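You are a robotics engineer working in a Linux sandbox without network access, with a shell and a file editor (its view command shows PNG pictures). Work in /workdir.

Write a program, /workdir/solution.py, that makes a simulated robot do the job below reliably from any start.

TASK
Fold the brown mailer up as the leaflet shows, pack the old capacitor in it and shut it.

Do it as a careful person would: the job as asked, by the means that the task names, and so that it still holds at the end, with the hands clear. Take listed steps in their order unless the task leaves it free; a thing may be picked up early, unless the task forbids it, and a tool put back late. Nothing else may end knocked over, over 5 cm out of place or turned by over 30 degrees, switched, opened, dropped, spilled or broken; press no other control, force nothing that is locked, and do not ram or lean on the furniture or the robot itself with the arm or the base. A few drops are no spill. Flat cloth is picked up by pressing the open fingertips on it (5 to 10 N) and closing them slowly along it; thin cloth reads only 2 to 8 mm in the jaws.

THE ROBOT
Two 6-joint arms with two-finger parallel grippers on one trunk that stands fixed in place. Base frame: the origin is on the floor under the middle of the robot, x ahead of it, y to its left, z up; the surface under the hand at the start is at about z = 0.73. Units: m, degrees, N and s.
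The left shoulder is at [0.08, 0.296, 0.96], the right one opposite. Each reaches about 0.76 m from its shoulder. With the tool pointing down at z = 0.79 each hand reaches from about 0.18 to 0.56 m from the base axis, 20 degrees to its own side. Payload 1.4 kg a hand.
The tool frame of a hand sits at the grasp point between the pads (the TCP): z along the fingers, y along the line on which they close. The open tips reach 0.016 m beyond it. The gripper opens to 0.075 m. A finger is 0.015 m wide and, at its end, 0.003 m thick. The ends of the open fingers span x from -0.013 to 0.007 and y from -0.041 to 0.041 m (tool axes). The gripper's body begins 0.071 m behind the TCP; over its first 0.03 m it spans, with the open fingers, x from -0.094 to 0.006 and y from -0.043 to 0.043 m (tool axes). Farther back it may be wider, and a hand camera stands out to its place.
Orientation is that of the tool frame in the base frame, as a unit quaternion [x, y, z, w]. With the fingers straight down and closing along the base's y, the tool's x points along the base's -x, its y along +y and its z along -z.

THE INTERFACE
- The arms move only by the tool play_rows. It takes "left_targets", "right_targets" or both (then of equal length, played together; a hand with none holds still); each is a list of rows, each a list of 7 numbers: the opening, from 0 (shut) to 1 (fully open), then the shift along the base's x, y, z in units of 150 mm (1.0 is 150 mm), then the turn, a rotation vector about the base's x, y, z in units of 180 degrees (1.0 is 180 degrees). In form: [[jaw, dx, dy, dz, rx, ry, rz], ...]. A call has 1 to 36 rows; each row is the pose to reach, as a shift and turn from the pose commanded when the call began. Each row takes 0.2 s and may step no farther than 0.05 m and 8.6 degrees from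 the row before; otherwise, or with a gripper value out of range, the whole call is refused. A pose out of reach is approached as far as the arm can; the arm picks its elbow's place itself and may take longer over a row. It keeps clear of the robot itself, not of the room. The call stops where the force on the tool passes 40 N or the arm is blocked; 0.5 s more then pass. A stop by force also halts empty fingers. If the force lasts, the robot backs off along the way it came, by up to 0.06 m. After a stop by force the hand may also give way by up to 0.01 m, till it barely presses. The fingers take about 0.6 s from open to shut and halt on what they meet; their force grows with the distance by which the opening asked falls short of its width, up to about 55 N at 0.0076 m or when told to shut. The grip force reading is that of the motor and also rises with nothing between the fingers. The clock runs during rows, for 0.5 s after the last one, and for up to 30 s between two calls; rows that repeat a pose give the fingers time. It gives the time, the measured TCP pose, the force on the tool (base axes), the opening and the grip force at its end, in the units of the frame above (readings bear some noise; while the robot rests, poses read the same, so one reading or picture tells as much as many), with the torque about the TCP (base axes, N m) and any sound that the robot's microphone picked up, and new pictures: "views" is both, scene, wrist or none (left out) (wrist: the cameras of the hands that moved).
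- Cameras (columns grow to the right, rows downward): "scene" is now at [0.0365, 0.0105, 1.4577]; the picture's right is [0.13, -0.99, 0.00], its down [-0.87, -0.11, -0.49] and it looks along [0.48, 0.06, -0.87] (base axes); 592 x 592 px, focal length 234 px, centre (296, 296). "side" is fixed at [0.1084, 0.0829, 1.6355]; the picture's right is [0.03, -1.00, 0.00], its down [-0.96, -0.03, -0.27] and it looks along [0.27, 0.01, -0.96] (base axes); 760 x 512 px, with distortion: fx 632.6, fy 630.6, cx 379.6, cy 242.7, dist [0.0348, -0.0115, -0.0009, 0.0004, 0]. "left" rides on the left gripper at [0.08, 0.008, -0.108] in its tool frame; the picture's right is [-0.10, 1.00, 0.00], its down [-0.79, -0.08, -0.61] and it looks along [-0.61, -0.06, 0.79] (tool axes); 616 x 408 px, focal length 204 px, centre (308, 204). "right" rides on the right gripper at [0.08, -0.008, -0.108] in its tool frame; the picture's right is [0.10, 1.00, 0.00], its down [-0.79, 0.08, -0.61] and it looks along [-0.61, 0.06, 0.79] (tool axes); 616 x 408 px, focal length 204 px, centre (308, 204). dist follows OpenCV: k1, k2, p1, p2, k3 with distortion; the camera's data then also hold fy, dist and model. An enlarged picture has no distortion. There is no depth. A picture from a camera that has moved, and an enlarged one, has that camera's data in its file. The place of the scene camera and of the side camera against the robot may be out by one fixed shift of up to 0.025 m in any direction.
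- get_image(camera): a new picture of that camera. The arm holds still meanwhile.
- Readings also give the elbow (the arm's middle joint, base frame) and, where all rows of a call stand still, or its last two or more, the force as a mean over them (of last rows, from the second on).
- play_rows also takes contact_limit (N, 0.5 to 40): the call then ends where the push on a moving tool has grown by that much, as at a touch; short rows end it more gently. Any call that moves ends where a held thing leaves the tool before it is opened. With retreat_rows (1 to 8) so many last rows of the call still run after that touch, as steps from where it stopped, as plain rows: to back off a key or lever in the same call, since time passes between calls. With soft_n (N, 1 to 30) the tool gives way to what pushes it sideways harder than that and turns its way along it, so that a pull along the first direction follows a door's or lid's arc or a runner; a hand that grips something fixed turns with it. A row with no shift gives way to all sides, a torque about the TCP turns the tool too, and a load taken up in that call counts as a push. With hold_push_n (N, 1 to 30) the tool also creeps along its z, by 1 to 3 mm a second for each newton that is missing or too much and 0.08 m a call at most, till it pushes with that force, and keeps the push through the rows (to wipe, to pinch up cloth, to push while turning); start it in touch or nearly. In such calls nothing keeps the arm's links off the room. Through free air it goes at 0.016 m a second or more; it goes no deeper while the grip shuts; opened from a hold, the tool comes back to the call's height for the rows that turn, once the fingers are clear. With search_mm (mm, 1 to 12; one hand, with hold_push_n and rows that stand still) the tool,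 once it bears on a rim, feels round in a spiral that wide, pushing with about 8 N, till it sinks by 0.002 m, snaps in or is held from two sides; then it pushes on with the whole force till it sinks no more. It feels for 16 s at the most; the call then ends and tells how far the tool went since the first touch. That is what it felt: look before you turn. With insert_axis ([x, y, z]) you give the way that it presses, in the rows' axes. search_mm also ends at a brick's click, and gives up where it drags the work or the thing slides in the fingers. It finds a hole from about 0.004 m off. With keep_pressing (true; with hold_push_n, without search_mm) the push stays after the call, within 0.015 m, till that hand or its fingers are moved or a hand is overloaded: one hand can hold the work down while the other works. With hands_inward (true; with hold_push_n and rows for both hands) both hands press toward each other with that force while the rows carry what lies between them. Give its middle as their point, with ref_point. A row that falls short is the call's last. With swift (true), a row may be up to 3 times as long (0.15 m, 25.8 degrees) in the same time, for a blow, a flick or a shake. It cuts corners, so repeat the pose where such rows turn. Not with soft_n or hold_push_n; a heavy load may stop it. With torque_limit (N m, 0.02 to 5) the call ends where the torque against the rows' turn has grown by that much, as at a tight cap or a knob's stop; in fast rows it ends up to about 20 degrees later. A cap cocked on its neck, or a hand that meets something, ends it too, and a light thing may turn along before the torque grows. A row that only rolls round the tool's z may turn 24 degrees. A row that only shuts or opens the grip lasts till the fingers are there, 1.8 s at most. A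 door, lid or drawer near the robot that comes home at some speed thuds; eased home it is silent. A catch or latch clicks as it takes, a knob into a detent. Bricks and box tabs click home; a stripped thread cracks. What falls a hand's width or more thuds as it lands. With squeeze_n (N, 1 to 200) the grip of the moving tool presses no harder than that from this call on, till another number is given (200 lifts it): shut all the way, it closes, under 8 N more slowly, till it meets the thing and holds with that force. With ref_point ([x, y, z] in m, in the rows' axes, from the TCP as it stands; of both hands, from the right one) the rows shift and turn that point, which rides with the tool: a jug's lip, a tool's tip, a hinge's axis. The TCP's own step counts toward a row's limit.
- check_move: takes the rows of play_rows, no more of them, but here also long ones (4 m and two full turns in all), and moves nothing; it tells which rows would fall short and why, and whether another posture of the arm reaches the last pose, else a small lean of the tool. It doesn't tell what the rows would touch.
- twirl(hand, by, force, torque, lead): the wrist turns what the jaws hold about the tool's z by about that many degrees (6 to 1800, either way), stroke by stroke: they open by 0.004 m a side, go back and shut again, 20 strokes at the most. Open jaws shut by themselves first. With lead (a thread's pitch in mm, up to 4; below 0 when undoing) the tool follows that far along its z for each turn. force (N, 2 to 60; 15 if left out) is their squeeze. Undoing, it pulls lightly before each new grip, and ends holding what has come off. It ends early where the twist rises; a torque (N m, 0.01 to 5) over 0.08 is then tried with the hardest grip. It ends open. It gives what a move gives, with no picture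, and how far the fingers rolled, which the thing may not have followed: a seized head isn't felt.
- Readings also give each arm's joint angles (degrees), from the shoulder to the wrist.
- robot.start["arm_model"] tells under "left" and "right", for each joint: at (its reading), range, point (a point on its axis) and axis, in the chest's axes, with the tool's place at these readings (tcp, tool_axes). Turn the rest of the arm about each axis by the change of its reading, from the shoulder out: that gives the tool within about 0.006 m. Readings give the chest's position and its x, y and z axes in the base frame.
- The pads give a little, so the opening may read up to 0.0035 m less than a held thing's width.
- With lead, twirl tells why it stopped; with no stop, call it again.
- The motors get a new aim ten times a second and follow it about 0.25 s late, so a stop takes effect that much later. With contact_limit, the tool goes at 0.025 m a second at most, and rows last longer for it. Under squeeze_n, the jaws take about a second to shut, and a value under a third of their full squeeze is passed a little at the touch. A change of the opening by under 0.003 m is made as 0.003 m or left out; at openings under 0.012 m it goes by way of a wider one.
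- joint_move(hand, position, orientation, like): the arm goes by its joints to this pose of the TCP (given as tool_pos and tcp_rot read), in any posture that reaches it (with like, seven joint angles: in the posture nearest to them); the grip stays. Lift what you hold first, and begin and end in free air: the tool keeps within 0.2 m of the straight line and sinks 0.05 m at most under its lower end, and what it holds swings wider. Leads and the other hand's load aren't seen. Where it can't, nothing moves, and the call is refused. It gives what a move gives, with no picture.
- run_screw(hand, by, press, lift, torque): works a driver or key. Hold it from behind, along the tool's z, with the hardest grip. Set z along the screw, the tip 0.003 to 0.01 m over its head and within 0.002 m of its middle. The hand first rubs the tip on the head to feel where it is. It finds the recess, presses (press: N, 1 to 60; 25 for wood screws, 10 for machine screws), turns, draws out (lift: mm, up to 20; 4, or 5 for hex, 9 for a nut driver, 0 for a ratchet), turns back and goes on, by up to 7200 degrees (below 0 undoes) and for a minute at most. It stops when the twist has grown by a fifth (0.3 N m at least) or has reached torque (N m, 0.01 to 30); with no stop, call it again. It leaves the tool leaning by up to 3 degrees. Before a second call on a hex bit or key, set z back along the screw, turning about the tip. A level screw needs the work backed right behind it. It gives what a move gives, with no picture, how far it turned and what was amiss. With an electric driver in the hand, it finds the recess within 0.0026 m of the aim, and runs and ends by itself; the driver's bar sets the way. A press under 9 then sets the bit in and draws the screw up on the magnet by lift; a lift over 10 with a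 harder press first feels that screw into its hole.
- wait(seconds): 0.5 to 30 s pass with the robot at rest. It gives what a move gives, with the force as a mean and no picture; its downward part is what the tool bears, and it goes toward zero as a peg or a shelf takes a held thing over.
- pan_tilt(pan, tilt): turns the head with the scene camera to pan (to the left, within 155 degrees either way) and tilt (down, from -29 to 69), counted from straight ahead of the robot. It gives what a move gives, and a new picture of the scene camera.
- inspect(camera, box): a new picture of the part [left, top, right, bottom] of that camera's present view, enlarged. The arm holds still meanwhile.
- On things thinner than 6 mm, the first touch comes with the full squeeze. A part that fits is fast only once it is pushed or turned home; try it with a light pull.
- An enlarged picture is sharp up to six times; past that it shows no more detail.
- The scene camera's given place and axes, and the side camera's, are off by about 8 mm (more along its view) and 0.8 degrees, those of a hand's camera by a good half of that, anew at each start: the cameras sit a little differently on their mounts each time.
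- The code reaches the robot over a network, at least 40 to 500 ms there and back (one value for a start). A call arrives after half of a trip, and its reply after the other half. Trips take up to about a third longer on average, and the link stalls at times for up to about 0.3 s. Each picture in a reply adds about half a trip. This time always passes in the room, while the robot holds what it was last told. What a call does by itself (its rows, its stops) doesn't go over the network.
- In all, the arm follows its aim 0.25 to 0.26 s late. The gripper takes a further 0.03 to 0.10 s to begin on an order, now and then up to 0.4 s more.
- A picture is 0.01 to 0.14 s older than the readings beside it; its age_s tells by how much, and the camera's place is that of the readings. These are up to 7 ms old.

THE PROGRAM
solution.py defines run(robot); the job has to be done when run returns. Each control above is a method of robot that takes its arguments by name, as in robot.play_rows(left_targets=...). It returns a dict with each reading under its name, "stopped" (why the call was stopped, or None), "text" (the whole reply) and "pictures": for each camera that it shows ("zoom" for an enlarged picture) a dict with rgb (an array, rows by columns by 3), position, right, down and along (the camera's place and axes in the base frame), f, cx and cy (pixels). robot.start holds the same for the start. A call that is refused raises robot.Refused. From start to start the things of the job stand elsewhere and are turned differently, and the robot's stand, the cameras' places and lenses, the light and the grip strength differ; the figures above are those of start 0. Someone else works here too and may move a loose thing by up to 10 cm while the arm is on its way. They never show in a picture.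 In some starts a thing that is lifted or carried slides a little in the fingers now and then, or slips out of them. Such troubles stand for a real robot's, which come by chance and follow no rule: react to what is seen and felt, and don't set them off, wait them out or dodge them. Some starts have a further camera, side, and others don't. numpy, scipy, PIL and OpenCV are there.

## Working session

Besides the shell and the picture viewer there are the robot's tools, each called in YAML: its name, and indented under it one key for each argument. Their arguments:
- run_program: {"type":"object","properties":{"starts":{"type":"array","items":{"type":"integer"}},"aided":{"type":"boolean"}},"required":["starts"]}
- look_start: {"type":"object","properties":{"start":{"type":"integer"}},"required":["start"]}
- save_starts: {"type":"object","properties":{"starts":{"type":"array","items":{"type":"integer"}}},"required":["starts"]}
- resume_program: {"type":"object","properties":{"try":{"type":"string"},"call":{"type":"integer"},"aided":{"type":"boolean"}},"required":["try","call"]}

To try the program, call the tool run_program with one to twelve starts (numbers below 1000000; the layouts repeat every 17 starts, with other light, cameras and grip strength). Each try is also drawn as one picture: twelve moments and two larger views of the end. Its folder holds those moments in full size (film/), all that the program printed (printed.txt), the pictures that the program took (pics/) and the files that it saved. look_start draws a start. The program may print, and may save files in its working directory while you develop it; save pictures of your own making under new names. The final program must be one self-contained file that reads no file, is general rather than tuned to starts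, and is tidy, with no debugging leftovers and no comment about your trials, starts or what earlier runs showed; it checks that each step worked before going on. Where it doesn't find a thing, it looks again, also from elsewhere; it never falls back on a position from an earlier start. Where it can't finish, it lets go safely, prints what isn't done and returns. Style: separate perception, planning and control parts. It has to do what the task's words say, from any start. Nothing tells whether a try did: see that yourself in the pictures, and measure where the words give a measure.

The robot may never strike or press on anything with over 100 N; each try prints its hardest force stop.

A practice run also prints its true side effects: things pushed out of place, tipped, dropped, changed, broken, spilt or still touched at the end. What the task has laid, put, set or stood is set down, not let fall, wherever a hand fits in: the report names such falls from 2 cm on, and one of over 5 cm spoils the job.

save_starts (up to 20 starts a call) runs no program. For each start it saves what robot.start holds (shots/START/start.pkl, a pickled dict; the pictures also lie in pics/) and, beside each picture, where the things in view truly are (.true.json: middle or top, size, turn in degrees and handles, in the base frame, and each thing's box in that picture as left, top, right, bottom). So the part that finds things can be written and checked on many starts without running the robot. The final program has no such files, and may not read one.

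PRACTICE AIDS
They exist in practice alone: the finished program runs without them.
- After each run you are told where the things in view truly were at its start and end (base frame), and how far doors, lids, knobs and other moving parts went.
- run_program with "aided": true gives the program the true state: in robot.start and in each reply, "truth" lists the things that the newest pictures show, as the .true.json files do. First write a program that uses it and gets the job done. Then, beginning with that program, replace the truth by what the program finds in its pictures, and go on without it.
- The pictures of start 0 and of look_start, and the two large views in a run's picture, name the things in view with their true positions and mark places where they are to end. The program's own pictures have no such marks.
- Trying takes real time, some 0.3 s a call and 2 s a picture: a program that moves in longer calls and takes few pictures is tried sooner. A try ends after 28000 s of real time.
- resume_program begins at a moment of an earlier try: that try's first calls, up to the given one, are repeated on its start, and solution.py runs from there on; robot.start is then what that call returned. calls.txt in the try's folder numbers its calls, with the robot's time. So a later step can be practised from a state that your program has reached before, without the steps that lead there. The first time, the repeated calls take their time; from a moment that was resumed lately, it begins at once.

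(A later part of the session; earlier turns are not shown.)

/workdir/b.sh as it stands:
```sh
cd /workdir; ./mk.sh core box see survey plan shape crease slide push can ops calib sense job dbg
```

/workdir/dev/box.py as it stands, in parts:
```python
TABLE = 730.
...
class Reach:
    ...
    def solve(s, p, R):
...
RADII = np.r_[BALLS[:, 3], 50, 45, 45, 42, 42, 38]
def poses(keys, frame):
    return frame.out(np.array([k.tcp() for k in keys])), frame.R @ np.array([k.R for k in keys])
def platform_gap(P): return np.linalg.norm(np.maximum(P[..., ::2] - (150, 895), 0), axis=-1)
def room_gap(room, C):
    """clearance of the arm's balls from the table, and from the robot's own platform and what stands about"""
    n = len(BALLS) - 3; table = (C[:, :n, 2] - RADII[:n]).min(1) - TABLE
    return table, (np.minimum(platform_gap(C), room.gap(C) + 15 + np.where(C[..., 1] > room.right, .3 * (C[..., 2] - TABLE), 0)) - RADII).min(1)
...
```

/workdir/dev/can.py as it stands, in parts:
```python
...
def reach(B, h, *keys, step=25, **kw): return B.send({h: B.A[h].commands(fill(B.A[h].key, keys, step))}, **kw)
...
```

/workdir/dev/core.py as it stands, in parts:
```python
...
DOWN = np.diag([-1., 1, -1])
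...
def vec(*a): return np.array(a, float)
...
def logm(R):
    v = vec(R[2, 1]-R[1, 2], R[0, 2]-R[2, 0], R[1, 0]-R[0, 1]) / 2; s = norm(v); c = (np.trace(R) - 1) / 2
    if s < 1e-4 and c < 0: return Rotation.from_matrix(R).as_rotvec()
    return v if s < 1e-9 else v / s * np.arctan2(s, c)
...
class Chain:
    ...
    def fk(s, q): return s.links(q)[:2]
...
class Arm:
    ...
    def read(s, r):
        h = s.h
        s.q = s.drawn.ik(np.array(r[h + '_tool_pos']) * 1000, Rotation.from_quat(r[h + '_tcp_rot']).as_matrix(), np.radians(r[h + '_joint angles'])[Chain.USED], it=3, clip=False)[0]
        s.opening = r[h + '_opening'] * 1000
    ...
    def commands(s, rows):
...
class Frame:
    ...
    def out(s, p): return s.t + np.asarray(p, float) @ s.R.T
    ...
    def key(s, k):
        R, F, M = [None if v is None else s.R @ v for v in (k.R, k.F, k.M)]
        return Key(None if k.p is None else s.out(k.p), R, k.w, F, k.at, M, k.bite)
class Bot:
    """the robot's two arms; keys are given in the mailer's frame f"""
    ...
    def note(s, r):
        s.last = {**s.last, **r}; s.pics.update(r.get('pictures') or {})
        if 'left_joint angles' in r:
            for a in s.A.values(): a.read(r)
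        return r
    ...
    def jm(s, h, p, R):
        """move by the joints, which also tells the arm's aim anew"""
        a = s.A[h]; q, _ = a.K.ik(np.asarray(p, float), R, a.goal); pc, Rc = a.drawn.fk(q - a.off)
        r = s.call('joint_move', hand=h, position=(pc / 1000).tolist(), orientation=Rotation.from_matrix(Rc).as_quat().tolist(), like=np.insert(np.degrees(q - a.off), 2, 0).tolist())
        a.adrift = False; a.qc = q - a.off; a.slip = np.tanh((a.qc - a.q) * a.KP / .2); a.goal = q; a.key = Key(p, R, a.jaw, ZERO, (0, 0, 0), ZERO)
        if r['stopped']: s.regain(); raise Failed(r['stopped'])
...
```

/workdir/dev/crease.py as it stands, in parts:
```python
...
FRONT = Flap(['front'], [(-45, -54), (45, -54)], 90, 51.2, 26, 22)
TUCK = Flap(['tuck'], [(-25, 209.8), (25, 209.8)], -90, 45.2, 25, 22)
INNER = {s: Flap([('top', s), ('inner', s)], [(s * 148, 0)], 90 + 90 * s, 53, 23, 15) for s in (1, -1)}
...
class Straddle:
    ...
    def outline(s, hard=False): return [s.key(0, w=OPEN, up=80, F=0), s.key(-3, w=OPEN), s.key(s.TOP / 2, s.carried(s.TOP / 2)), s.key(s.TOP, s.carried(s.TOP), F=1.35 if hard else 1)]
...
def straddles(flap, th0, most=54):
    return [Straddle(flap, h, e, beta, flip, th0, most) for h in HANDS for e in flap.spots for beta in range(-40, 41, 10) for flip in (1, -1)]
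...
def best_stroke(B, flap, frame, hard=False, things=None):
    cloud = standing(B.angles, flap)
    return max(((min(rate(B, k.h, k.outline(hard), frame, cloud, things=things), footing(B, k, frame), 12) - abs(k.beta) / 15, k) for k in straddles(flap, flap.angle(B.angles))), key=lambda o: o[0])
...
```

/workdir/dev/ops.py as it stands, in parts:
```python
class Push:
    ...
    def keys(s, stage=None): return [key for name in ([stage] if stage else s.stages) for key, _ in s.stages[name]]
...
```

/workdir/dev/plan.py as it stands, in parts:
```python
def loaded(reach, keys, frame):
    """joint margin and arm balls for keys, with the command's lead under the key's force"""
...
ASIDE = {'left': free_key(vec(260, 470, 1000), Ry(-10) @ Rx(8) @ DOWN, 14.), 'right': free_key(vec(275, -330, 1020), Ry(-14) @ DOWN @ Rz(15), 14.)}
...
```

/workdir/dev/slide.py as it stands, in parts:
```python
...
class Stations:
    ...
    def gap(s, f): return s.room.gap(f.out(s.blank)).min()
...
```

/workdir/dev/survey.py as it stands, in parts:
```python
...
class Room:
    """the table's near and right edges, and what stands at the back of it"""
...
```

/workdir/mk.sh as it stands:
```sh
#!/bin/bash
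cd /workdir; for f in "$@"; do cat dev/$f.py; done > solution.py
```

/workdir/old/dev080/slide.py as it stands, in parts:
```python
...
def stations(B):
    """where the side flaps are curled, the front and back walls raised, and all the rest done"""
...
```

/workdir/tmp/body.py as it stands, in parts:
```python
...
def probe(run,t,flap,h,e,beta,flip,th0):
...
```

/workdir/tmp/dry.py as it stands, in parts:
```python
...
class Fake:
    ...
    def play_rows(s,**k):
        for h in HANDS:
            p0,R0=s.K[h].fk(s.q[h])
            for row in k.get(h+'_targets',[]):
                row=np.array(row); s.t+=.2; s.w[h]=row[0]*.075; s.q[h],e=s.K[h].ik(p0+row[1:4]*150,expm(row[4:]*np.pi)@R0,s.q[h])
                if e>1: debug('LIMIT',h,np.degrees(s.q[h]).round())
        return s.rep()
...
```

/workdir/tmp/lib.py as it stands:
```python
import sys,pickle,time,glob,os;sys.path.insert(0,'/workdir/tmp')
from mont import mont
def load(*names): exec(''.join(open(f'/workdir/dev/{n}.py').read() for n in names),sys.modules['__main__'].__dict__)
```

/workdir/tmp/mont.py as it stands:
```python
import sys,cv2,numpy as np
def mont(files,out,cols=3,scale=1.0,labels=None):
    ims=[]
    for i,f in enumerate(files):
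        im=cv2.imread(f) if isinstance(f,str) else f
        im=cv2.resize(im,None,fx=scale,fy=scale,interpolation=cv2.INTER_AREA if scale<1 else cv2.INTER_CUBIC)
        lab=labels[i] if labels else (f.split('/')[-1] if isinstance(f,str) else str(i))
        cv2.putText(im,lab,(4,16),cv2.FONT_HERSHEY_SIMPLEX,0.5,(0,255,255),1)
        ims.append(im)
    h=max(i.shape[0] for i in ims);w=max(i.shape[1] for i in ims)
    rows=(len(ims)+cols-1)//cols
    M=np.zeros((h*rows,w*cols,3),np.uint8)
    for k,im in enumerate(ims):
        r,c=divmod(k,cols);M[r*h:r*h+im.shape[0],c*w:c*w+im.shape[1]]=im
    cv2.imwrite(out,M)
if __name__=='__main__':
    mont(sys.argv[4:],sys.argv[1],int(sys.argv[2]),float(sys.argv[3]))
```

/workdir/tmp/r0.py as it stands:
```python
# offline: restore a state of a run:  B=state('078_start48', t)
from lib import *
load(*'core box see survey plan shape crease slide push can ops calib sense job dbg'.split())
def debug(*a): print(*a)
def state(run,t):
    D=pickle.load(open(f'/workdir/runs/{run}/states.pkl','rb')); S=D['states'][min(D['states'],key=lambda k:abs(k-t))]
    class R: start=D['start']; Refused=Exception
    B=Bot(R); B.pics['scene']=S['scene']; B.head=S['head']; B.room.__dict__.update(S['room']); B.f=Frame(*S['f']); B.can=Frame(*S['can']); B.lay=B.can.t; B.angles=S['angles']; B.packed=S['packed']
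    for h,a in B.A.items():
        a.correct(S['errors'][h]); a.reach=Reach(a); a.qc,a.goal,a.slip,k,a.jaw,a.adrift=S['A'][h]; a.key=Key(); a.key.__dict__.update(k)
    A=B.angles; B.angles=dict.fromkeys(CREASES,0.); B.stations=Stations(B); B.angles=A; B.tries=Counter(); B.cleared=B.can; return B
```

```bash
cd /workdir/tmp && sed -n 76,267p ../dev/ops.py
```

```text
    return ridge_hold(s, -85, -20, 0, -62, -25)
def ridge_hold(s, x, y, roll, lean, tilt):
    R = across(s, lean, roll, tilt); return Key(vec(x * s, y, 59) + 12 * R[:, 2], R, 0., -18 * UP, TIP, ZERO)
def side_names(s): return [(n, s) for n in ('outer', 'top', 'inner')]
def across(s, lean, roll=0., tilt=-28): return Ry(s * lean) @ aim(270 + s * roll, 0, tilt)
def raise_side(A, s):
    """the jaws take the curled inner wall and stand the outer wall up by it"""
    P = Push(HAND[s], side_hold(s), A); outer, top, inner = side_names(s); a = A[outer]; curl = A[top] + A[inner]; first = max(55, a + curl + 15)
    def at(stage, o, slope, force=0., w=0.):
        state = {outer: o, inner: slope - o - A[top]}; Q, t = placements({**A, **state})[inner]
        key = Key(t + Q @ vec(s * 176, -8, 0), across(s, 90 - slope, 0, -32), w, force * vec(-s * sind(o), 0, cosd(o)), TIP, ZERO); P.add(stage, key, state); return key
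    Q, t = placements(A)[inner]; edge = t + Q @ vec(s * 204, -8, 0); R = across(s, 90 - first, 0, -32)
    low = vec(edge[0] + s * 10, -8, max(6, edge[2] - 22)); ready = Key(low + OPEN / 2 * vec(-s * sind(first), 0, cosd(first)), R, OPEN, ZERO, TIP, ZERO)
    for up in (70, 10, 0): P.add('in', lifted(ready, up, UP), {})
    for _ in range(3): at('pinch', a, first)
    for o in steps(a, 93, 15): at('push', o, first + (100 - first) * (o - a) / (93 - a), 2.6)
    at('out', 70, (150 + curl) / 2, 1); at('out', 50, 50 + curl); P.add('out', lifted(at('out', 50, 50 + curl, w=30), 55), {outer: 48})
    return P
class RollSide(Push):
    """the inner finger rolls the side over the ears and holds it there, while the outer finger swings onto the ridge and presses the tabs home"""
    W = 50.; R = 30; CREASE = vec(91, 0, 58); Y = -11; TILT = -30; SLOPES = (205, 214, 224, 240)
    def __init__(s, A, side):
        super().__init__(HAND[side], side_hold(side), A); s.s = side; outer, top, inner = s.names = side_names(side); s.far = far_hold(A, side)
        s.at = (6, -side * np.sign(across(side, 0)[0, 1]), 16)
        if A[top] + A[inner] < 85: s.push_inner_wall(A)
        else: s.push_outer_wall(A)
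        for slope in s.SLOPES: s.add('wipe', s.wipe(slope, 6), {outer: 90, top: 15, inner: slope - 105})
        for x, z, lean, w in ((76, 34, 3, 22), (81, 33, 0, 15), (81, 33, 0, 15), (81, 33, 0, 15)): s.add('squeeze', s.pinch(x, z, lean, w, 3), {outer: 90, top: 50, inner: 125})
        s.finish(85, 34)
    def push_inner_wall(s, A):
        outer, top, inner = s.names; a = A[outer]; curl = A[inner]; firm = curl + .7 * min(curl * .67 + 11, 35)
        def at(stage, o, t, i, lean, force=0., **kw):
            k = s.touch(stage, {outer: o, top: t, inner: i}, inner, (s.s * (151 + s.R), s.Y + 5), across(s.s, lean), force, **kw)
            k.w = s.W; k.at = (0,) + s.at[1:]; slope = o + t + i; k.F = k.F + np.interp(slope, (120, 170), (0, .45)) * force * vec(s.s * cosd(slope), 0, sind(slope))
        for gap, back in ((10, 50), (10, 0), (2, 0)): at('in', a, A[top], curl, 26, gap=gap, back=back)
        for o in steps(a, 90, 15): u = (o - a) / (90 - a); at('push', o, A[top] + 7 * u, curl + (firm - curl) * u, 26, u * 3.3)
        for i in steps(firm, max(90, firm + 5), 12): at('roll', 90, A[top] + 10, i, 22, 4.2)
    def push_outer_wall(s, A):
        """a side that has sprung back rolled up is stood up by the outer finger"""
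        outer = s.names[0]; a = min(A[outer], 80)
        def at(stage, o, lean, w, force=0., gap=0., back=0.):
            Q, t = placements({**A, outer: o})[outer]; R = across(s.s, lean)
            s.add(stage, Key(t + Q @ vec(s.s * 135, s.Y + 5, -1.5 - gap) - back * R[:, 2], R, w, force * Q[:, 2], (0, -s.at[1], 16), ZERO), {outer: o})
        for gap, back in ((12, 55), (12, 0), (2, 0)): at('in', a, 33, 62, gap=gap, back=back)
        for o in steps(a, 91, 12): at('push', o, 33, 62, 7 * (o - a) / (91 - a))
        for lean, w in ((20, 45), (10, 37), (2, 35)): at('roll', 91, lean, w, 7)
    def pinch(s, x, z, lean=0., w=12., force=0.): return Key(vec(s.s * x, s.Y, z), across(s.s, lean, 0, s.TILT), w, -force * UP, s.at, ZERO, w)
    def against(s, x, z, w, lean, roll=0., rise=0.): return Key(vec(s.s * x, s.Y, z), across(s.s, lean, roll, s.TILT), w, vec(7 * s.s, 0, rise), s.at, ZERO)
    def wipe(s, slope, force):
        along = vec(cosd(slope), 0, sind(slope)); normal = cross(along, Y); u = np.clip((slope - 190) / 50, 0, 1); m = vec(s.s, 1, 1)
        p = s.CREASE + s.R * along - 1.5 * normal + s.Y * Y
        return Key(p * m, across(s.s, 20 - 15 * u, 0, -28 + u * (s.TILT + 28)), s.W, force * (normal + np.interp(slope, (222, 240), (.5, .1)) * along) * m, s.at, ZERO)
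    def finish(s, x, z):
        """the last stages, for the inner fingertip resting on the wall at x, z"""
        for stage in ('open', 'turn', 'press', 'out'): s.stages.pop(stage, None)
        shut = dict(zip(s.names, (90, 90, 90))); tip = (6, -s.at[1], 16); w = np.clip((64 - z) / sind(-s.TILT), 44, 70)
        for opening, lean in ((12, 0), (20, -3), (35, -8), (50, -12)): s.add('open', s.against(x, z, opening, lean), {})
        turn = np.degrees(np.arccos((6.5 + .1 * (63 - z)) / w))
        for u in (0, .33, .67, 1): last = s.against(x, z, w, -12 + 6 * u, turn * u); s.add('turn', last, shut)
        spot = last.point(tip); lever = last.p - spot
        for z, side, force in ((59, 7, 2), (57, 5, 10), (55, 3, 20), (54, 2.5, 23), (54, 2, 26), (54, 3, 29), (54, 1.5, 30), (54, 4, 31), (54, 1, 31), (54, 3, 31), (54, .5, 31)):
            F = side * s.s * X; s.add('press', Key(vec(*spot[:2], z), last.R, w, F - force * UP, tip, cross(lever, F)), shut)
        for x, z in ((0, 54), (-8, 64), (-8, 125)): s.add('out', Key(vec(spot[0] + s.s * x, spot[1] - .5 * (z - 54), z), last.R, w, ZERO, tip, ZERO), shut)
def fold_tuck(A, T):
    """the jaws take the tuck from its free edge and bend it forward, tilting the lid back"""
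    P = Push('right', ridge_hold(1, *T['hold']), A); _, slope, skew, _ = T['knots'][0]; a = A['tuck']; goal = T['goal']; rest = sprung(goal); lean = slope - goal
    def at(stage, lid, tuck, w=0., load=0., back=0.):
        state = {'lid': lid, 'tuck': tuck}; Q, t = placements({**A, **state})['tuck']; R = Q @ Rx(-90) @ aim(0, skew, 0); Q0 = placements({**A, **state})['lid'][0]
        P.add(stage, Key(t + Q @ vec(T['x'], 223, 0) - back * R[:, 2], R, w, -6.3 * load * Q0[:, 2], TIP, 340 * load * X), state)
    at('in', A['lid'], a, 60, back=60); at('in', A['lid'], a, 60)
    for _ in range(3): at('pinch', A['lid'], a)
    for u in np.linspace(0, 1, 8)[1:]: at('push', A['lid'] + (lean - A['lid']) * u, a + (goal - a) * u, load=min(1, 3 * u))
    at('push', lean, goal, load=1)
    for u in (.7, .35, 0): at('out', lean * (.4 + .6 * u), rest + (goal - rest) * u, load=u)
    for back in (0, 0, 55): at('out', lean * .4, rest, 45, back=back)
    return P
def shut_lid(A, T):
    """the open jaws straddle the lid's front corner: one finger brings the lid down and steers the tuck in, the other presses the lid home"""
    P = Push('right', None, A); _, _, beta, _ = T['knots'][0]; start, rest = A['lid'], A['tuck']; r, a = 28, 55
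    R = grip(90, 0, beta, T['flip']); edge = 6 if R[2, 0] < 0 else -7; side = np.sign(R[1, 1])
    def spots(lid, tuck):
        place = placements({**A, 'lid': lid, 'tuck': tuck}); (Q1, t1), (Q2, t2) = place['lid'], place['tuck']
        return t1 + Q1 @ vec(T['x'], 105 + a, -1.5), t2 + Q2 @ vec(T['x'], 209.8 + r, -1.5), Q1, Q2
    def span(lid, tuck): d = np.subtract(*spots(lid, tuck)[:2]); return -np.degrees(np.arctan2(d[2], d[1])), norm(d)
    def on_tuck(stage, lid, tuck, shut=0., press=0., pose=None, gap=0.):
        p1, p2, Q1, Q2 = spots(lid, tuck); lean, w = pose or span(lid, tuck); push = min(340, 7.3 * (tuck - rest)) / r
        along = np.clip((shut - press * a - push * (r + 105 * cosd(tuck))) / (105 * sind(tuck)), -.4 * push, .4 * push); F1 = press * (Q1 @ vec(0, .3, 1))
        P.add(stage, Key(p2 - gap * Q2[:, 2], grip(90, lean, beta, T['flip']), w, F1 + Q2 @ vec(0, along, push), (edge, -side, 16), cross(p1 - p2, F1), push / 6 * (press > 0)), {'lid': lid, 'tuck': tuck})
    def on_lid(stage, lid, lean, w, press=0., gap=0.):
        p1, _, Q1, _ = spots(lid, 90); P.add(stage, Key(p1 - gap * Q1[:, 2], grip(90, lean, beta, T['flip']), w, press * Q1[:, 2], (edge, side, 16), ZERO), {'lid': lid, 'tuck': 177 - lid})
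    lean, w = span(54, rest + 21)
    def ahead(lid): return lean - 10 - (52 - lid) / 2, w
    for gap in (35, 12, 0): on_tuck('in', start, rest, pose=ahead(start), gap=gap)
    for lid in steps(start, 52, 12): u = min(1, (lid - start) / 20); on_tuck('push', lid, rest + 21 * u, 340 * u, pose=ahead(lid))
    for tuck, press in zip(np.linspace(rest + 21, 114, 5), (3, 6, 9, 11, 11)): on_tuck('bend', 54, tuck, 340, press)
    for lid in (58, 62, 66, 70): on_tuck('enter', lid, 114, 340, 11)
    lean, w = span(70, 114)
    for more, back, press in ((6, 0, 9), (14, 4, 8), (28, 8, 8)): on_lid('free', 71, lean + back, min(OPEN, w + more), press)
    for lid, press in ((76, 12), (82, 14), (87, 16), (90, 20), (91, 24)): on_lid('press', lid, lean + 8, OPEN, press)
    for press, gap in ((10, 0), (0, 0), (0, 15), (0, 70)): on_lid('out', 90, lean + 8, OPEN, press, gap)
    return P
def press_lid(A):
    """a fingertip presses on the front of a lid that is nearly shut"""
    P = Push('right', None, A); R = aim(0, 20, 0)
    def at(stage, lid, force=0., **kw): P.touch(stage, {'lid': lid}, 'lid', (0, 190), R, force, **kw)
    at('in', A['lid'], gap=60); at('in', A['lid'], gap=8)
    for lid, force in ((A['lid'], 0), ((A['lid'] + 90) / 2, 8), (90, 14), (91, 22), (91, 22)): at('push', lid, force)
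    at('out', 90, 8); at('out', 90); at('out', 90, gap=60)
    return P
def fitted(B, make, T, enough=5, tip=30):
    """the push with its hand tilts adapted to where the box stands"""
    P = make(T); meant = []; n = len(T['knots']); things = clutter(B) if not B.packed else ()
    clouds = [c[c[:, 2] > 4] for stage in P.stages.values() for c in (box_cloud(a) for _, a in stage)]; swept = np.vstack([c[i % 3::3] for i, c in enumerate(clouds[::2])])
    def margin(x):
        P = make({**T, 'knots': np.array(T['knots']) + np.c_[np.zeros(n), x[:n]], 'hold': np.array(T['hold']) + np.r_[0, 0, x[n]]}); keys = P.keys()
        _, m, C = loaded(B.A[P.hand].reach, keys, B.f); _, mh, H = loaded(B.A[P.other].reach, [P.hold, lifted(P.hold, 60)], B.f); table, body = room_gap(B.room, np.vstack([C, H]))
        box = [hand_gap((c - k.tcp()) @ k.R, k.w, tip).min(initial=99) for k, c in zip(keys, clouds)] + [hand_gap((swept - P.hold.tcp()) @ P.hold.R, 0, 16).min()]
        box = 1.5 * np.array(box); meant.append(np.maximum(0, enough + 2 - box))
        S = np.r_[m, mh, table - 8, (body - 30) / 2, box + meant[0], (arms_gap(C, H[:1]) - 35) / 2]
        return -(np.maximum(0, enough + 2 - S) ** 2).sum() - .002 * ((x / (2, 1, 1)) ** 2).sum(), S.min(), P
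    x = np.zeros((n + 1, 3)); best = first = margin(x)
    for size in (8, 8, 4, 4):
        for i in np.ndindex(*x.shape):
            for sign in (1, -1):
                if best[1] >= enough: break
                y = x.copy(); y[i] += sign * size * (2 if i[1] == 0 else 1); trial = margin(y)
                if trial[0] > best[0]: x, best = y, trial; break
    debug(f'  fitted {first[1]:.0f}->{best[1]:.0f}', x.astype(int).tolist() if x.any() else '')
    return best[2]
def hover(key): return lifted(key, 40, UP) if key.p[2] > 40 else lifted(key, 90)
def hold_on(B, h, key):
    light = Key(key.p - 2 * UP, key.R, key.w, ZERO, key.at); way = UP if key.p[2] > 40 else None
    travel(B, h, hover(key)); B.go(h, lifted(key, 8, way), lifted(key, 3, way), light, key, step=15); show(B, '   hold', h)
def let_go(B, h):
    key = B.A[h].key; reach(B, h, lifted(key, 0), lifted(key, 90) if key.p[2] < TABLE + 40 else lifted(key, 40, UP))
def shut_jaws(B, h, most=8):
    for _ in range(5):
        if B.A[h].opening < most: return
        B.call('wait', seconds=.5)
SQUEEZE = {'pinch': 30, 'squeeze': 50, 'clamp': 25, 'bend': 30}
def play(B, P, stage):
    squeeze = {'squeeze_n': SQUEEZE[stage]} if stage in SQUEEZE else {}
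    for keys in [[key] for key in P.keys(stage)] if stage in ('press', 'crease') else [P.keys(stage)]:
        heard = B.go(P.hand, *keys, step=12, **squeeze); show(B, '   ' + stage, P.hand)
        if 'click' in heard and stage == 'press' and P.hold: return True
    if stage == 'pinch': shut_jaws(B, P.hand)
    if stage in ('in', 'push', 'shift') and norm(P.keys(stage)[-1].F) < 20: B.settle(P.hand)
    return False
def play_stages(B, P):
    for stage in sorted(P.stages, key=lambda name: name != 'in'): play(B, P, stage)
def wing_angle(B, P):
    keys = {t: P.arc(t, 1)[0] for t in range(0, 120, 2)}; p = B.tip(P.hand, keys[0].at); return min(keys, key=lambda t: norm(keys[t].p - p))
def swing_wing(B, P):
    play(B, P, 'in'); angle, force = P.start, 2.8
    for _ in range(16):
        goal = min(angle + 14, 96); B.go(P.hand, P.arc(goal, force)[0], step=12); angle = wing_angle(B, P); show(B, f'   swing {goal:.0f} {force:.1f} -> {angle}', P.hand)
        force = np.clip(force + np.clip(.08 * (goal - 3 - angle), -.6, .8), 2.2, 8)
        if angle > 86: break
    P.stages['push'] = P.onward(np.clip(force + 1, 4.5, 8))
    for stage in ('push', 'clamp', 'out'): play(B, P, stage)
def grip_wall(B, P, z):
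    B.go(P.hand, *[P.pinch(83, z)] * 3, squeeze_n=50); shut_jaws(B, P.hand, 13); show(B, '   grip', P.hand); p = B.tip(P.hand, P.at); return abs(p[0]), p[2]
def reseat(B, P, z):
    for force in (3, 5):
        if 22.5 < z < 36: break
        B.go(P.hand, *[P.against(85, z, w, -4) for w in (12, 22, 22)], *[P.against(85, 27, 22, -4, rise=np.copysign(force, 27 - z))] * 2); show(B, '   reseat', P.hand)
        still_inside(B, P); z = grip_wall(B, P, 28)[1]
    return z
def still_inside(B, P): need(abs(B.tip(P.hand, P.at)[0]) < 108, 'the finger slipped off the side wall')
def roll_up(B, P):
    for stage in ('in', 'push', 'roll'): play(B, P, stage)
    for force in (6, 8):
        still_inside(B, P); B.go(P.hand, *[P.wipe(slope, force) for slope in P.SLOPES], step=12); show(B, '   wipe', P.hand)
        still_inside(B, P); play(B, P, 'squeeze'); shut_jaws(B, P.hand, 13); z = B.tip(P.hand, P.at)[2]
        if z < 41 and B.A[P.hand].opening < 16: break
    need(B.A[P.hand].opening < 16, 'the side wall did not roll up'); still_inside(B, P); return reseat(B, P, z)
def roll_and_lock(B, P):
    z = roll_up(B, P); B.go(P.hand, P.pinch(83, z, force=1)); let_go(B, P.other); hold_on(B, P.other, P.far)
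    for _ in range(3):
        x, z = grip_wall(B, P, np.clip(z, 29, 33)); z = reseat(B, P, z); P.finish(np.clip(x, 81, 89), z); play(B, P, 'open'); play(B, P, 'turn'); still_inside(B, P)
        if play(B, P, 'press'): play(B, P, 'out'); return
        B.go(P.hand, *P.keys('turn')[::-1], P.against(85, z, 30, -4), step=12); show(B, '   back', P.hand); still_inside(B, P)
    loose = [P.wipe(slope, force) for slope, force in ((240, 4), (222, 2), (205, 0))]; B.go(P.hand, *loose, lifted(loose[-1], 90, vec(.5 * P.s, -.2, .85)), step=10)
    raise Failed('the tabs did not click')
PLAYERS = {Push: play_stages, FoldWing: swing_wing, RollSide: roll_and_lock}
def perform(B, P):
    debug_check(B, P); last = P.stages['out'][-1][1]; B.busy = P.hand
    B.loose = {name for stage in P.stages.values() for _, angles in stage for name in angles if abs(angles[name] - P.angles[name]) > 1}
    if P.hold: travel(B, P.other, hover(P.hold)); confirm(B); hold_on(B, P.other, P.hold); travel(B, P.hand, P.keys('in')[0])
    else: make_way(B, P.hand, [B.f.key(key) for key in P.keys()]); travel(B, P.hand, P.keys('in')[0]); confirm(B)
    PLAYERS[type(P)](B, P); B.angles = dict(last); home(B, P.hand)
    if P.hold: let_go(B, P.other)
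```

```bash
cd /workdir/tmp && cat > g5.py <<'E'
exec(open('r0.py').read())
B=state('081_start102',280); A0=dict(B.angles)
for name,fl,ang,hard in (('soft',FRONT,0,False),('hard',FRONT,70,True),('tuck',TUCK,88,False)):
    print(name)
    for y in (0,30,60,90,120):
        B.angles={**A0,'front':ang}
        print(y,[int(best_stroke(B,fl,Frame(vec(x,y,TABLE),-151),hard)[0]) for x in range(350,431,10)])
print('gap')
for y in (0,30,60,90,120): print(y,[int(B.stations.gap(Frame(vec(x,y,TABLE),-151))) for x in range(350,431,10)])
E
OMP_NUM_THREADS=1 python3 g5.py
```

```text
soft
0 [1, 1, 1, 1, 0, 1, 0, 0, 0]
30 [-2, -2, -2, 0, 0, 1, 2, 1, 1]
60 [-6, -3, -3, 0, 0, 0, 0, 0, 0]
90 [-3, -2, -1, -2, -3, -4, -4, -3, -2]
120 [-4, -5, -4, -3, -2, -1, 0, 0, 1]
hard
0 [2, 1, 1, 1, 1, 0, 0, 4, 3]
30 [0, 0, 0, 0, 2, 2, 2, 1, 1]
60 [-1, -1, 0, 0, 3, 3, 2, 2, 2]
90 [0, 0, 1, 1, 0, -1, -1, -1, -2]
120 [0, 0, -1, 0, -1, -2, -4, -3, -1]
tuck
0 [2, 2, 2, 2, 2, 2, 1, 0, 0]
30 [1, 1, 1, 1, 1, 1, 2, 2, 0]
60 [3, 2, 2, 0, 0, 0, 0, 0, 1]
90 [0, 0, 0, 0, 0, 0, 0, 0, 0]
120 [1, 1, 0, 0, -1, -1, -1, -1, 0]
gap
0 [40, 28, 20, 8, 0, 0, 0, 0, 0]
30 [36, 24, 16, 4, 0, 0, 0, 0, 0]
60 [36, 24, 16, 4, 0, 0, 0, 0, 0]
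90 [38, 26, 19, 8, 0, 0, 0, 0, 0]
120 [40, 28, 20, 8, 4, 0, 0, 0, 0]
```

```bash
cd /workdir/tmp && cat ../dev/box.py | sed -n 1,52p | cut -c1-260; cat > g5.py <<'E'
exec(open('r0.py').read())
B=state('081_start102',280); A0=dict(B.angles)
FRONT.spots=[vec(x,-54,0) for x in (-70,-45,-22,22,45,70)]
for name,fl,ang,hard in (('soft',FRONT,0,False),('hard',FRONT,70,True)):
    print(name)
    for y in (0,45,90):
      for yaw in (-157,-151,-142):
        B.angles={**A0,'front':ang}
        print(y,yaw,' '.join(f'{s:3.0f}{k.h[0]}{k.e[0]:+.0f}/{k.beta}' for x in range(355,416,20) for s,k in [best_stroke(B,fl,Frame(vec(x,y,TABLE),yaw),hard)]))
E
OMP_NUM_THREADS=1 python3 g5.py
```

```text
TABLE = 730.
def mirrored(half): return half + [(-x, y) for x, y in half[::-1]]
def panel_table():
    """name -> (parent, point on the crease, direction from the crease into the panel, outline), all on the flat blank"""
    T = {'floor': (None, None, None, mirrored([(93.3, -54), (93.3, 54)])),
         'front': ('floor', (0, -54), (0, -1), mirrored([(0.1, -95), (5.5, -96.3), (9.3, -100), (10.6, -105.2), (90, -105.2), (90, -54)])),
         'back': ('floor', (0, 54), (0, 1), mirrored([(90, 54), (90, 105)])),
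         'lid': ('back', (0, 105), (0, 1), mirrored([(82.5, 105), (82.5, 209.8)])),
         'tuck': ('lid', (0, 209.8), (0, 1), mirrored([(78, 209.8), (78, 233), (76.3, 241.4), (71.6, 248.6), (64.4, 253.3), (56, 255)]))}
    ear = [(90, 57.5), (136, 57.5), (140, 62), (140, 88), (115.5, 102.3), (90, 103.5)]
    for s in (1, -1):
        for name, parent, x, pts in (
                ('front ear', 'front', 90, [(x, -y) for x, y in ear[::-1]]), ('back ear', 'back', 90, ear),
                ('outer', 'floor', 93.3, [(93.3, -55.5), (144.3, -55.5), (144.3, 55.5), (93.3, 55.5)]),
                ('top', ('outer', s), 144.3, [(144.3, -52), (151.2, -52), (151.2, 52), (144.3, 52)]),
                ('inner', ('top', s), 151.2, [(151.2, -52), (201, -49), (201, -38), (204, -37), (204, -20), (201, -19), (201, 19), (204, 20), (204, 37), (201, 38), (201, 49), (151.2, 52)]),
                ('wing', 'lid', 81.7, [(81.7, 108), (92, 110), (103.4, 119.1), (115.3, 134.7), (124.5, 152), (124.5, 188.7), (81.7, 203.9)])):
            T[name, s] = (parent, (s * x, 0), (s, 0), [(s * a, b) for a, b in pts][::s])
    return T
PANELS = panel_table()
CREASES = [n for n in PANELS if n != 'floor']
def placements(angles):
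    """name -> (R, t) that takes a flat-blank point (z = 0 at mid-thickness) into the box frame"""
    out = {}
    for name, (parent, at, way, _) in PANELS.items():
        if parent is None: out[name] = (np.eye(3), vec(0, 0, 1.5)); continue
        R, t = out[parent]; c = vec(*at, 0); Q = spin(vec(way[1], -way[0], 0), np.radians(angles.get(name, 0)))
        out[name] = (R @ Q, t + R @ (c - Q @ c))
    return out
def panel_cloud(outline, step=7):
    P = np.array(outline, float); pts = []
    for a, b in zip(P, np.roll(P, -1, 0)):
        n = int(np.ceil(norm(b - a) / step)); pts += [a + (b - a) * k / n for k in range(n)]
    lo, hi = P.min(0), P.max(0)
    pts += [(x, y) for x in np.arange(lo[0] + 6, hi[0], 12) for y in np.arange(lo[1] + 6, hi[1], 12) if cv2.pointPolygonTest(P.astype('f4'), (x, y), False) > 0]
    return np.c_[np.array(pts), np.zeros(len(pts))]
CLOUDS = {n: panel_cloud(v[3]) for n, v in PANELS.items()}
def box_cloud(angles, names=None):
    return np.vstack([CLOUDS[n] @ R.T + t for n, (R, t) in placements(angles).items() if names is None or n in names])
def hand_gap(P, w, tip=-100.):
    """rough distance from points in the tool frame to the hand; fingers count only behind z = -tip"""
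    x, y, z = P[..., 0], abs(P[..., 1]), P[..., 2]; u = 16 - z
    thick = np.minimum(3 + np.maximum(0.13 * u, 3.5 + 0.43 * (u - 27)), 25)
    side = np.maximum(7 + 0.8 * u, 48 + 1.84 * (u - 51))
    finger = np.max([x - 6, (-x - side) * np.where(u > 51, .48, .78), -x - 94, w / 2 - y, y - w / 2 - thick, -u, u - 87, tip - u], 0)
    body = np.max([x - 6, -x - 94, y - 47, z + 71, -z - 103], 0)
    motor = np.maximum(np.hypot(x + 44, y) - 36, np.maximum(z + 100, -z - 200))
    stalk = np.max([x - 90, -x, y - 14, z + 103, -z - 130], 0)
    camera = np.sqrt((x - 86) ** 2 + y ** 2 + (z + 116) ** 2) - 26
    return np.min([finger, body, motor, stalk, camera], 0)
def hand_balls():
    """(x, y, z, radius) that cover the hand behind the fingers"""
soft
0 -157   0r-22/10   0r+22/10   1r+22/20   3r+45/20
0 -151   2r-22/20   2r-22/20   1r+22/20   1r+45/20
0 -142  -1r+45/-10  -0r+70/-10   0r+70/-10  -0r+22/30
45 -157  -1l-45/30  -2l-22/30  -1r+45/10   2r+70/10
45 -151  -2r+22/10  -0r+22/10   0r+22/20   1r+45/20
45 -142   0r-22/20  -0r+22/20  -1r+45/20  -1r+22/20
90 -157  -1l-70/40   3l-70/40   3l-70/40   4l-45/40
90 -151  -3l-45/30  -3l-45/30  -1l-22/30  -1l-70/40
90 -142  -3l-70/40   0r+22/20   1r+45/20   0r+70/20
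hard
0 -157   3r-22/20   4r+22/20   4r+45/20   3r+70/20
0 -151   2r-22/20   2r+22/20   2r+22/30   2r+45/30
0 -142   4r+45/-10   5r+70/-10   3r+70/0   4r+70/0
45 -157   2r+22/10   2r+45/10   1r+70/10   3r+70/20
45 -151   0r+22/10   4r+22/20   3r+45/20   3r+70/20
45 -142   2r+70/-10   1r+70/-10   2r+22/30   2r+45/30
90 -157   1l-22/30   0r+45/10   3r+70/10   1l+22/30
90 -151   0l-45/30   1r+45/10   1r+70/10   1r+70/20
90 -142   1r+22/20   2r+22/20   1r+22/20   1r+22/20
```

```bash
cd /workdir && cat > dev/e11.py <<'E'
def run(robot):
    B = Bot(robot); rng = np.random.default_rng(1); out = []; B.room = Room(150, -600)
    for h, a in B.A.items(): B.jm(h, ASIDE[h].p, ASIDE[h].R)
    h = 'left'; a = B.A[h]; B.jm(h, vec(300, 296, 900), DOWN)
    def rows(*d): return [[.2, x / 150, 0, 0, 0, 0, 0] for x in d]
    for d in (np.arange(-20, -241, -20), [0, 0], [20, 40, 40, 40], np.arange(20, 201, 20)):
        r = robot.play_rows(left_targets=rows(*d)); print(d[-1], r['left_tool_pos'], re.findall('.*out of reach.*', r['text'])[:1] and re.findall('.*out of reach.*', r['text'])[0][-260:])
    B.note(r); B.jm(h, ASIDE[h].p, ASIDE[h].R)
    while len(out) < 900:
        flap = [FRONT, TUCK, INNER[1], INNER[-1]][rng.integers(4)]; f = Frame(vec(rng.uniform(330, 480), rng.uniform(-60, 350), TABLE), rng.uniform(-180, 180))
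        K = straddles(flap, 0)
        for i in rng.permutation(len(K))[:12]:
            k = K[i]; a = B.A[k.h]; keys = k.outline(); q, m, C = a.reach.solve(*poses(keys, f))
            if m.min() < 2 or room_gap(B.room, C)[1].min() < 25: continue
            a2 = copy.copy(a); a2.goal = np.radians(q[0])
            try: cmd = a2.commands([f.key(key) for key in keys[:2]])
            except Failed: continue
            p, R = a.drawn.fk(cmd[1][0]); balls = a.reach.solve(p[None], R[None])[2][0]
            if (platform_gap(balls) - RADII).min() > 40: continue
            p0, R0 = a.drawn.fk(a.qc); Q = [a.qc + (cmd[0][0] - a.qc) * t for t in (.25, .5, .75, 1)] + [cmd[0][0] + (cmd[1][0] - cmd[0][0]) * t for t in (.33, .67, 1)]
            R_ = [[1., *((u - p0) / 150), *(logm(V @ R0.T) / np.pi)] for u, V in map(a.drawn.fk, Q)]
            try: t = robot.check_move(**{k.h + '_targets': R_})['text']
            except robot.Refused as e: t = 'refused ' + str(e)
            out.append(dict(h=k.h, q=cmd[1][0], p=p, R=R, balls=balls, text=t, m=loaded(a.reach, keys, f)[1][1]))
    pickle.dump(out, open('probe.pkl', 'wb'))
E
./mk.sh core box see survey plan shape crease slide push can ops calib sense job dbg e11; sed -n 52,60p dev/box.py | cut -c1-300
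```

```text
    """(x, y, z, radius) that cover the hand behind the fingers"""
    B = [(x, y, -86, 17) for x in (-80, -44, -8) for y in (-33, 0, 33)] + [(-44, 0, z, 36) for z in (-125, -165)] + [(x, 0, -116, 14) for x in (15, 40, 60)] + [(86, 0, -116, 24)]
    return np.array(B + [(-8, 0, -15, 14), (-20, 0, -42, 26), (-65, 0, -62, 22)], float)
BALLS = hand_balls()
CAMERA_BALL = 14
class Reach:
    """closed-form kinematics for many poses at once"""
    def __init__(s, arm):
        K = arm.drawn; P, q = K.pt, K.at; s.base = vec(*P[0][:2], P[1][2]) + arm.K.pt[0] - P[0]; s.lim = np.degrees(K.lim + arm.off[:, None])
```

run_program:
  starts: [12]
  aided: true

```text
start 12: the program ran to its end; ended at 320 s after 908 calls; force stops 0; side effects: none; picture: runs/082_start12/film.png
truly, at the start (base frame, m): brown mailer middle [0.408, -0.046, 0.731], turned -96.0 degrees; old capacitor middle [0.505, -0.298, 0.746], turned -76.0 degrees; brown mailer inside top [0.412, -0.046, 0.733], turned -96.0 degrees; brown mailer left front ear middle [0.343, 0.076, 0.731], turned to -0.0 degrees (shut 90.0, open 0.0); brown mailer left outer wall middle [0.421, 0.073, 0.731], turned to -0.0 degrees (shut 90.0, open 0.0); brown mailer front wall middle [0.329, -0.037, 0.731], turned to 0.0 degrees (shut 90.0, open 0.0); brown mailer left wall top middle [0.424, 0.101, 0.731], turned to 0.0 degrees (shut 90.0, open 0.0); brown mailer left inner wall middle [0.427, 0.129, 0.731], turned to 0.0 degrees (shut 90.0, open 0.0); brown mailer left back ear middle [0.498, 0.059, 0.731], turned to 0.0 degrees (shut 90.0, open 0.0); brown mailer right inner wall middle [0.389, -0.221, 0.731], turned to 0.0 degrees (shut 90.0, open 0.0); brown mailer right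 front ear middle [0.318, -0.15, 0.731], turned to -0.0 degrees (shut 90.0, open 0.0); brown mailer right wall top middle [0.392, -0.193, 0.731], turned to 0.0 degrees (shut 90.0, open 0.0); brown mailer back wall middle [0.487, -0.054, 0.731], turned to -0.0 degrees (shut 90.0, open 0.0); brown mailer right outer wall middle [0.395, -0.164, 0.731], turned to -0.0 degrees (shut 90.0, open 0.0); brown mailer right back ear middle [0.473, -0.167, 0.731], turned to 0.0 degrees (shut 90.0, open 0.0); brown mailer left lid wing middle [0.577, 0.037, 0.731], turned to 0.0 degrees (shut 90.0, open 0.0)
truly, at the end (base frame, m): brown mailer middle [0.408, -0.046, 0.731], turned -96.0 degrees; old capacitor middle [0.505, -0.298, 0.746], turned -76.0 degrees; brown mailer inside top [0.412, -0.046, 0.733], turned -96.0 degrees; brown mailer right inner wall middle [0.389, -0.221, 0.731], turned to 0.0 degrees (shut 90.0, open 0.0); brown mailer right wall top middle [0.392, -0.193, 0.731], turned to 0.0 degrees (shut 90.0, open 0.0); brown mailer right front ear middle [0.318, -0.15, 0.731], turned to -0.0 degrees (shut 90.0, open 0.0); brown mailer right outer wall middle [0.395, -0.164, 0.731], turned to -0.0 degrees (shut 90.0, open 0.0); brown mailer right back ear middle [0.473, -0.167, 0.731], turned to 0.0 degrees (shut 90.0, open 0.0); brown mailer front wall middle [0.329, -0.037, 0.731], turned to 0.0 degrees (shut 90.0, open 0.0); brown mailer right lid wing middle [0.555, -0.163, 0.731], turned to 0.0 degrees (shut 90.0, open 0.0)
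truly, parts that move: brown mailer left front ear turns from 90 (shut) to 0 (open) degrees: -0 at the start, -0 to -0 on the way, -0 at the end; brown mailer left outer wall turns from 90 (shut) to 0 (open) degrees: -0 at the start, -0 to -0 on the way, -0 at the end; brown mailer front wall turns from 90 (shut) to 0 (open) degrees: 0 at the start, 0 to 0 on the way, 0 at the end; brown mailer left wall top turns from 90 (shut) to 0 (open) degrees: 0 at the start, 0 to 0 on the way, 0 at the end; brown mailer left inner wall turns from 90 (shut) to 0 (open) degrees: 0 at the start, 0 to 0 on the way, 0 at the end; brown mailer left back ear turns from 90 (shut) to 0 (open) degrees: 0 at the start, 0 to 0 on the way, 0 at the end; brown mailer right inner wall turns from 90 (shut) to 0 (open) degrees: 0 at the start, 0 to 0 on the way, 0 at the end; brown mailer right front ear turns from 90 (shut) to 0 (open) degrees: -0 at the start, -0 to -0 on the way, -0 at the end
-240 [0.2176, 0.2966, 0.8998] left hand out of reach, approached as far as the arm can: row 5 (row 5: the arm would meet the robot's body; short by 0.013 m and 0.0 degrees)
0 [0.2175, 0.2966, 0.8998] []
40 [0.2484, 0.296, 0.8989] []
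200 [0.4514, 0.2941, 0.8998] []
```

```bash
cd /workdir && ./b.sh; sed -n 3,8p runs/082_start12/calls.txt | cut -c1-150; cd tmp; cat > g6.py <<'E'
from lib import *
load(*'core box'.split())
D=pickle.load(open('/workdir/runs/082_start12/probe.pkl','rb')); print(Counter(re.sub(r'[\d.]+','#',d['text'])[:150] for d in D).most_common(6))
bad=np.array(["robot's body" in d['text'] for d in D]); m=np.array([d['m'] for d in D]); C=np.array([d['balls'] for d in D])
for lo,hi in ((-99,-10),(-10,-5),(-5,-2),(-2,0),(0,2),(2,4),(4,6),(6,10),(10,99)): s=(m>lo)&(m<=hi); print(lo,hi,s.sum(),bad[s].sum())
for d in [d for d,b in zip(D,bad) if b and d['m']>0][:14]:
    c=d['balls']; i=np.argmin(platform_gap(c)-RADII); print(d['h'][0],round(d['m']),i,c[i].round(),c[14].round(),re.findall(r'row (\d+).*?short by ([\d.]+)',d['text'])[:2])
E
python3 g6.py
```

```text
3 4.4 s joint_move
4 6.2 s play_rows
5 7.4 s play_rows
6 9.0 s play_rows
7 11.8 s play_rows
8 13.3 s joint_move
[('every row is in reach', 624), ("left hand would fall short: row # (row #: the arm would meet the robot's body; short by # m and # degrees; no clear posture reaches the last pose from", 140), ("left hand would fall short: row #, # (row #: the arm would meet the robot's body; short by # m and # degrees; no clear posture reaches the last pose f", 69), ("right hand would fall short: row # (row #: the arm would meet the robot's body; short by # m and # degrees; no clear posture reaches the last pose fro", 22), ("right hand would fall short: row # (row #: the arm would meet the robot's body; short by # m and # degrees; another posture of the arm reaches the las", 10), ('right hand would fall short: row #, #, #, # (row #: joint # at its end (# is at the shoulder); short by # m and # degrees; another posture of the arm ', 7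)]
-99 -10 123 117
-10 -5 100 59
-5 -2 68 36
-2 0 60 18
0 2 55 18
2 4 56 8
4 6 64 3
6 10 106 1
10 99 268 5
l 1 14 [177. 208. 800.] [177. 208. 800.] [('7', '0.01')]
l 1 14 [178. 124. 801.] [178. 124. 801.] [('7', '0.02')]
r 21 2 [191.  13. 787.] [ 234. -151.  763.] [('7', '0.045')]
l 1 14 [178.  93. 782.] [178.  93. 782.] [('7', '0.026')]
l 1 14 [178. 184. 819.] [178. 184. 819.] [('7', '0.005')]
l 1 14 [176. 319. 826.] [176. 319. 826.] [('6', '0.004')]
l 2 14 [179. 259. 826.] [179. 259. 826.] [('7', '0.018')]
l 4 0 [173. 133. 804.] [341. 147. 833.] [('7', '0.017')]
l 1 14 [177. 108. 797.] [177. 108. 797.] [('7', '0.019')]
r 10 2 [ 175. -159.  792.] [ 334. -204.  839.] [('7', '0.036')]
r 4 14 [178. -27. 787.] [178. -27. 787.] [('7', '0.015')]
l 6 14 [187. 112. 789.] [187. 112. 789.] [('7', '0.004')]
l 1 14 [176. 223. 834.] [176. 223. 834.] [('7', '0.01')]
l 4 14 [180. 145. 821.] [180. 145. 821.] [('7', '0.008')]
```

```bash
cd /workdir/tmp; cat >> g6.py <<'E'
short=np.array([max([float(x) for x in re.findall(r"body; short by ([\d.]+)",d['text'])] or [0]) for d in D])*1000
ok=np.array([d['text'].startswith('every') for d in D]); use=ok|bad
G=platform_gap(C)-RADII; G[:,14]-=8
g=G.min(1)
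for lo,hi in ((-99,-20),(-20,-10),(-10,-5),(-5,0),(0,5),(5,10),(10,15),(15,20),(20,99)): s=(g>lo)&(g<=hi)&use; print(lo,hi,s.sum(),bad[s].sum(),np.sort(short[s&bad])[-3:],Counter(G[s&bad].argmin(1).tolist()).most_common(4),Counter(G[s&ok].argmin(1).tolist()).most_common(3))
E
python3 g6.py | tail -9
```

```text
-99 -20 159 148 [69. 70. 74.] [(14, 148)] [(14, 11)]
-20 -10 81 62 [48. 51. 71.] [(14, 62)] [(14, 19)]
-10 -5 54 30 [28. 30. 30.] [(14, 30)] [(14, 24)]
-5 0 59 17 [20. 20. 26.] [(14, 17)] [(14, 42)]
0 5 64 2 [4. 5.] [(14, 2)] [(14, 62)]
5 10 58 2 [17. 36.] [(0, 1), (2, 1)] [(14, 53), (0, 3)]
10 15 69 0 [] [] [(14, 67), (0, 1), (2, 1)]
15 20 68 0 [] [] [(14, 65), (0, 2), (8, 1)]
20 99 277 4 [ 5. 17. 45.] [(2, 4)] [(14, 190), (0, 30), (2, 25)]
```

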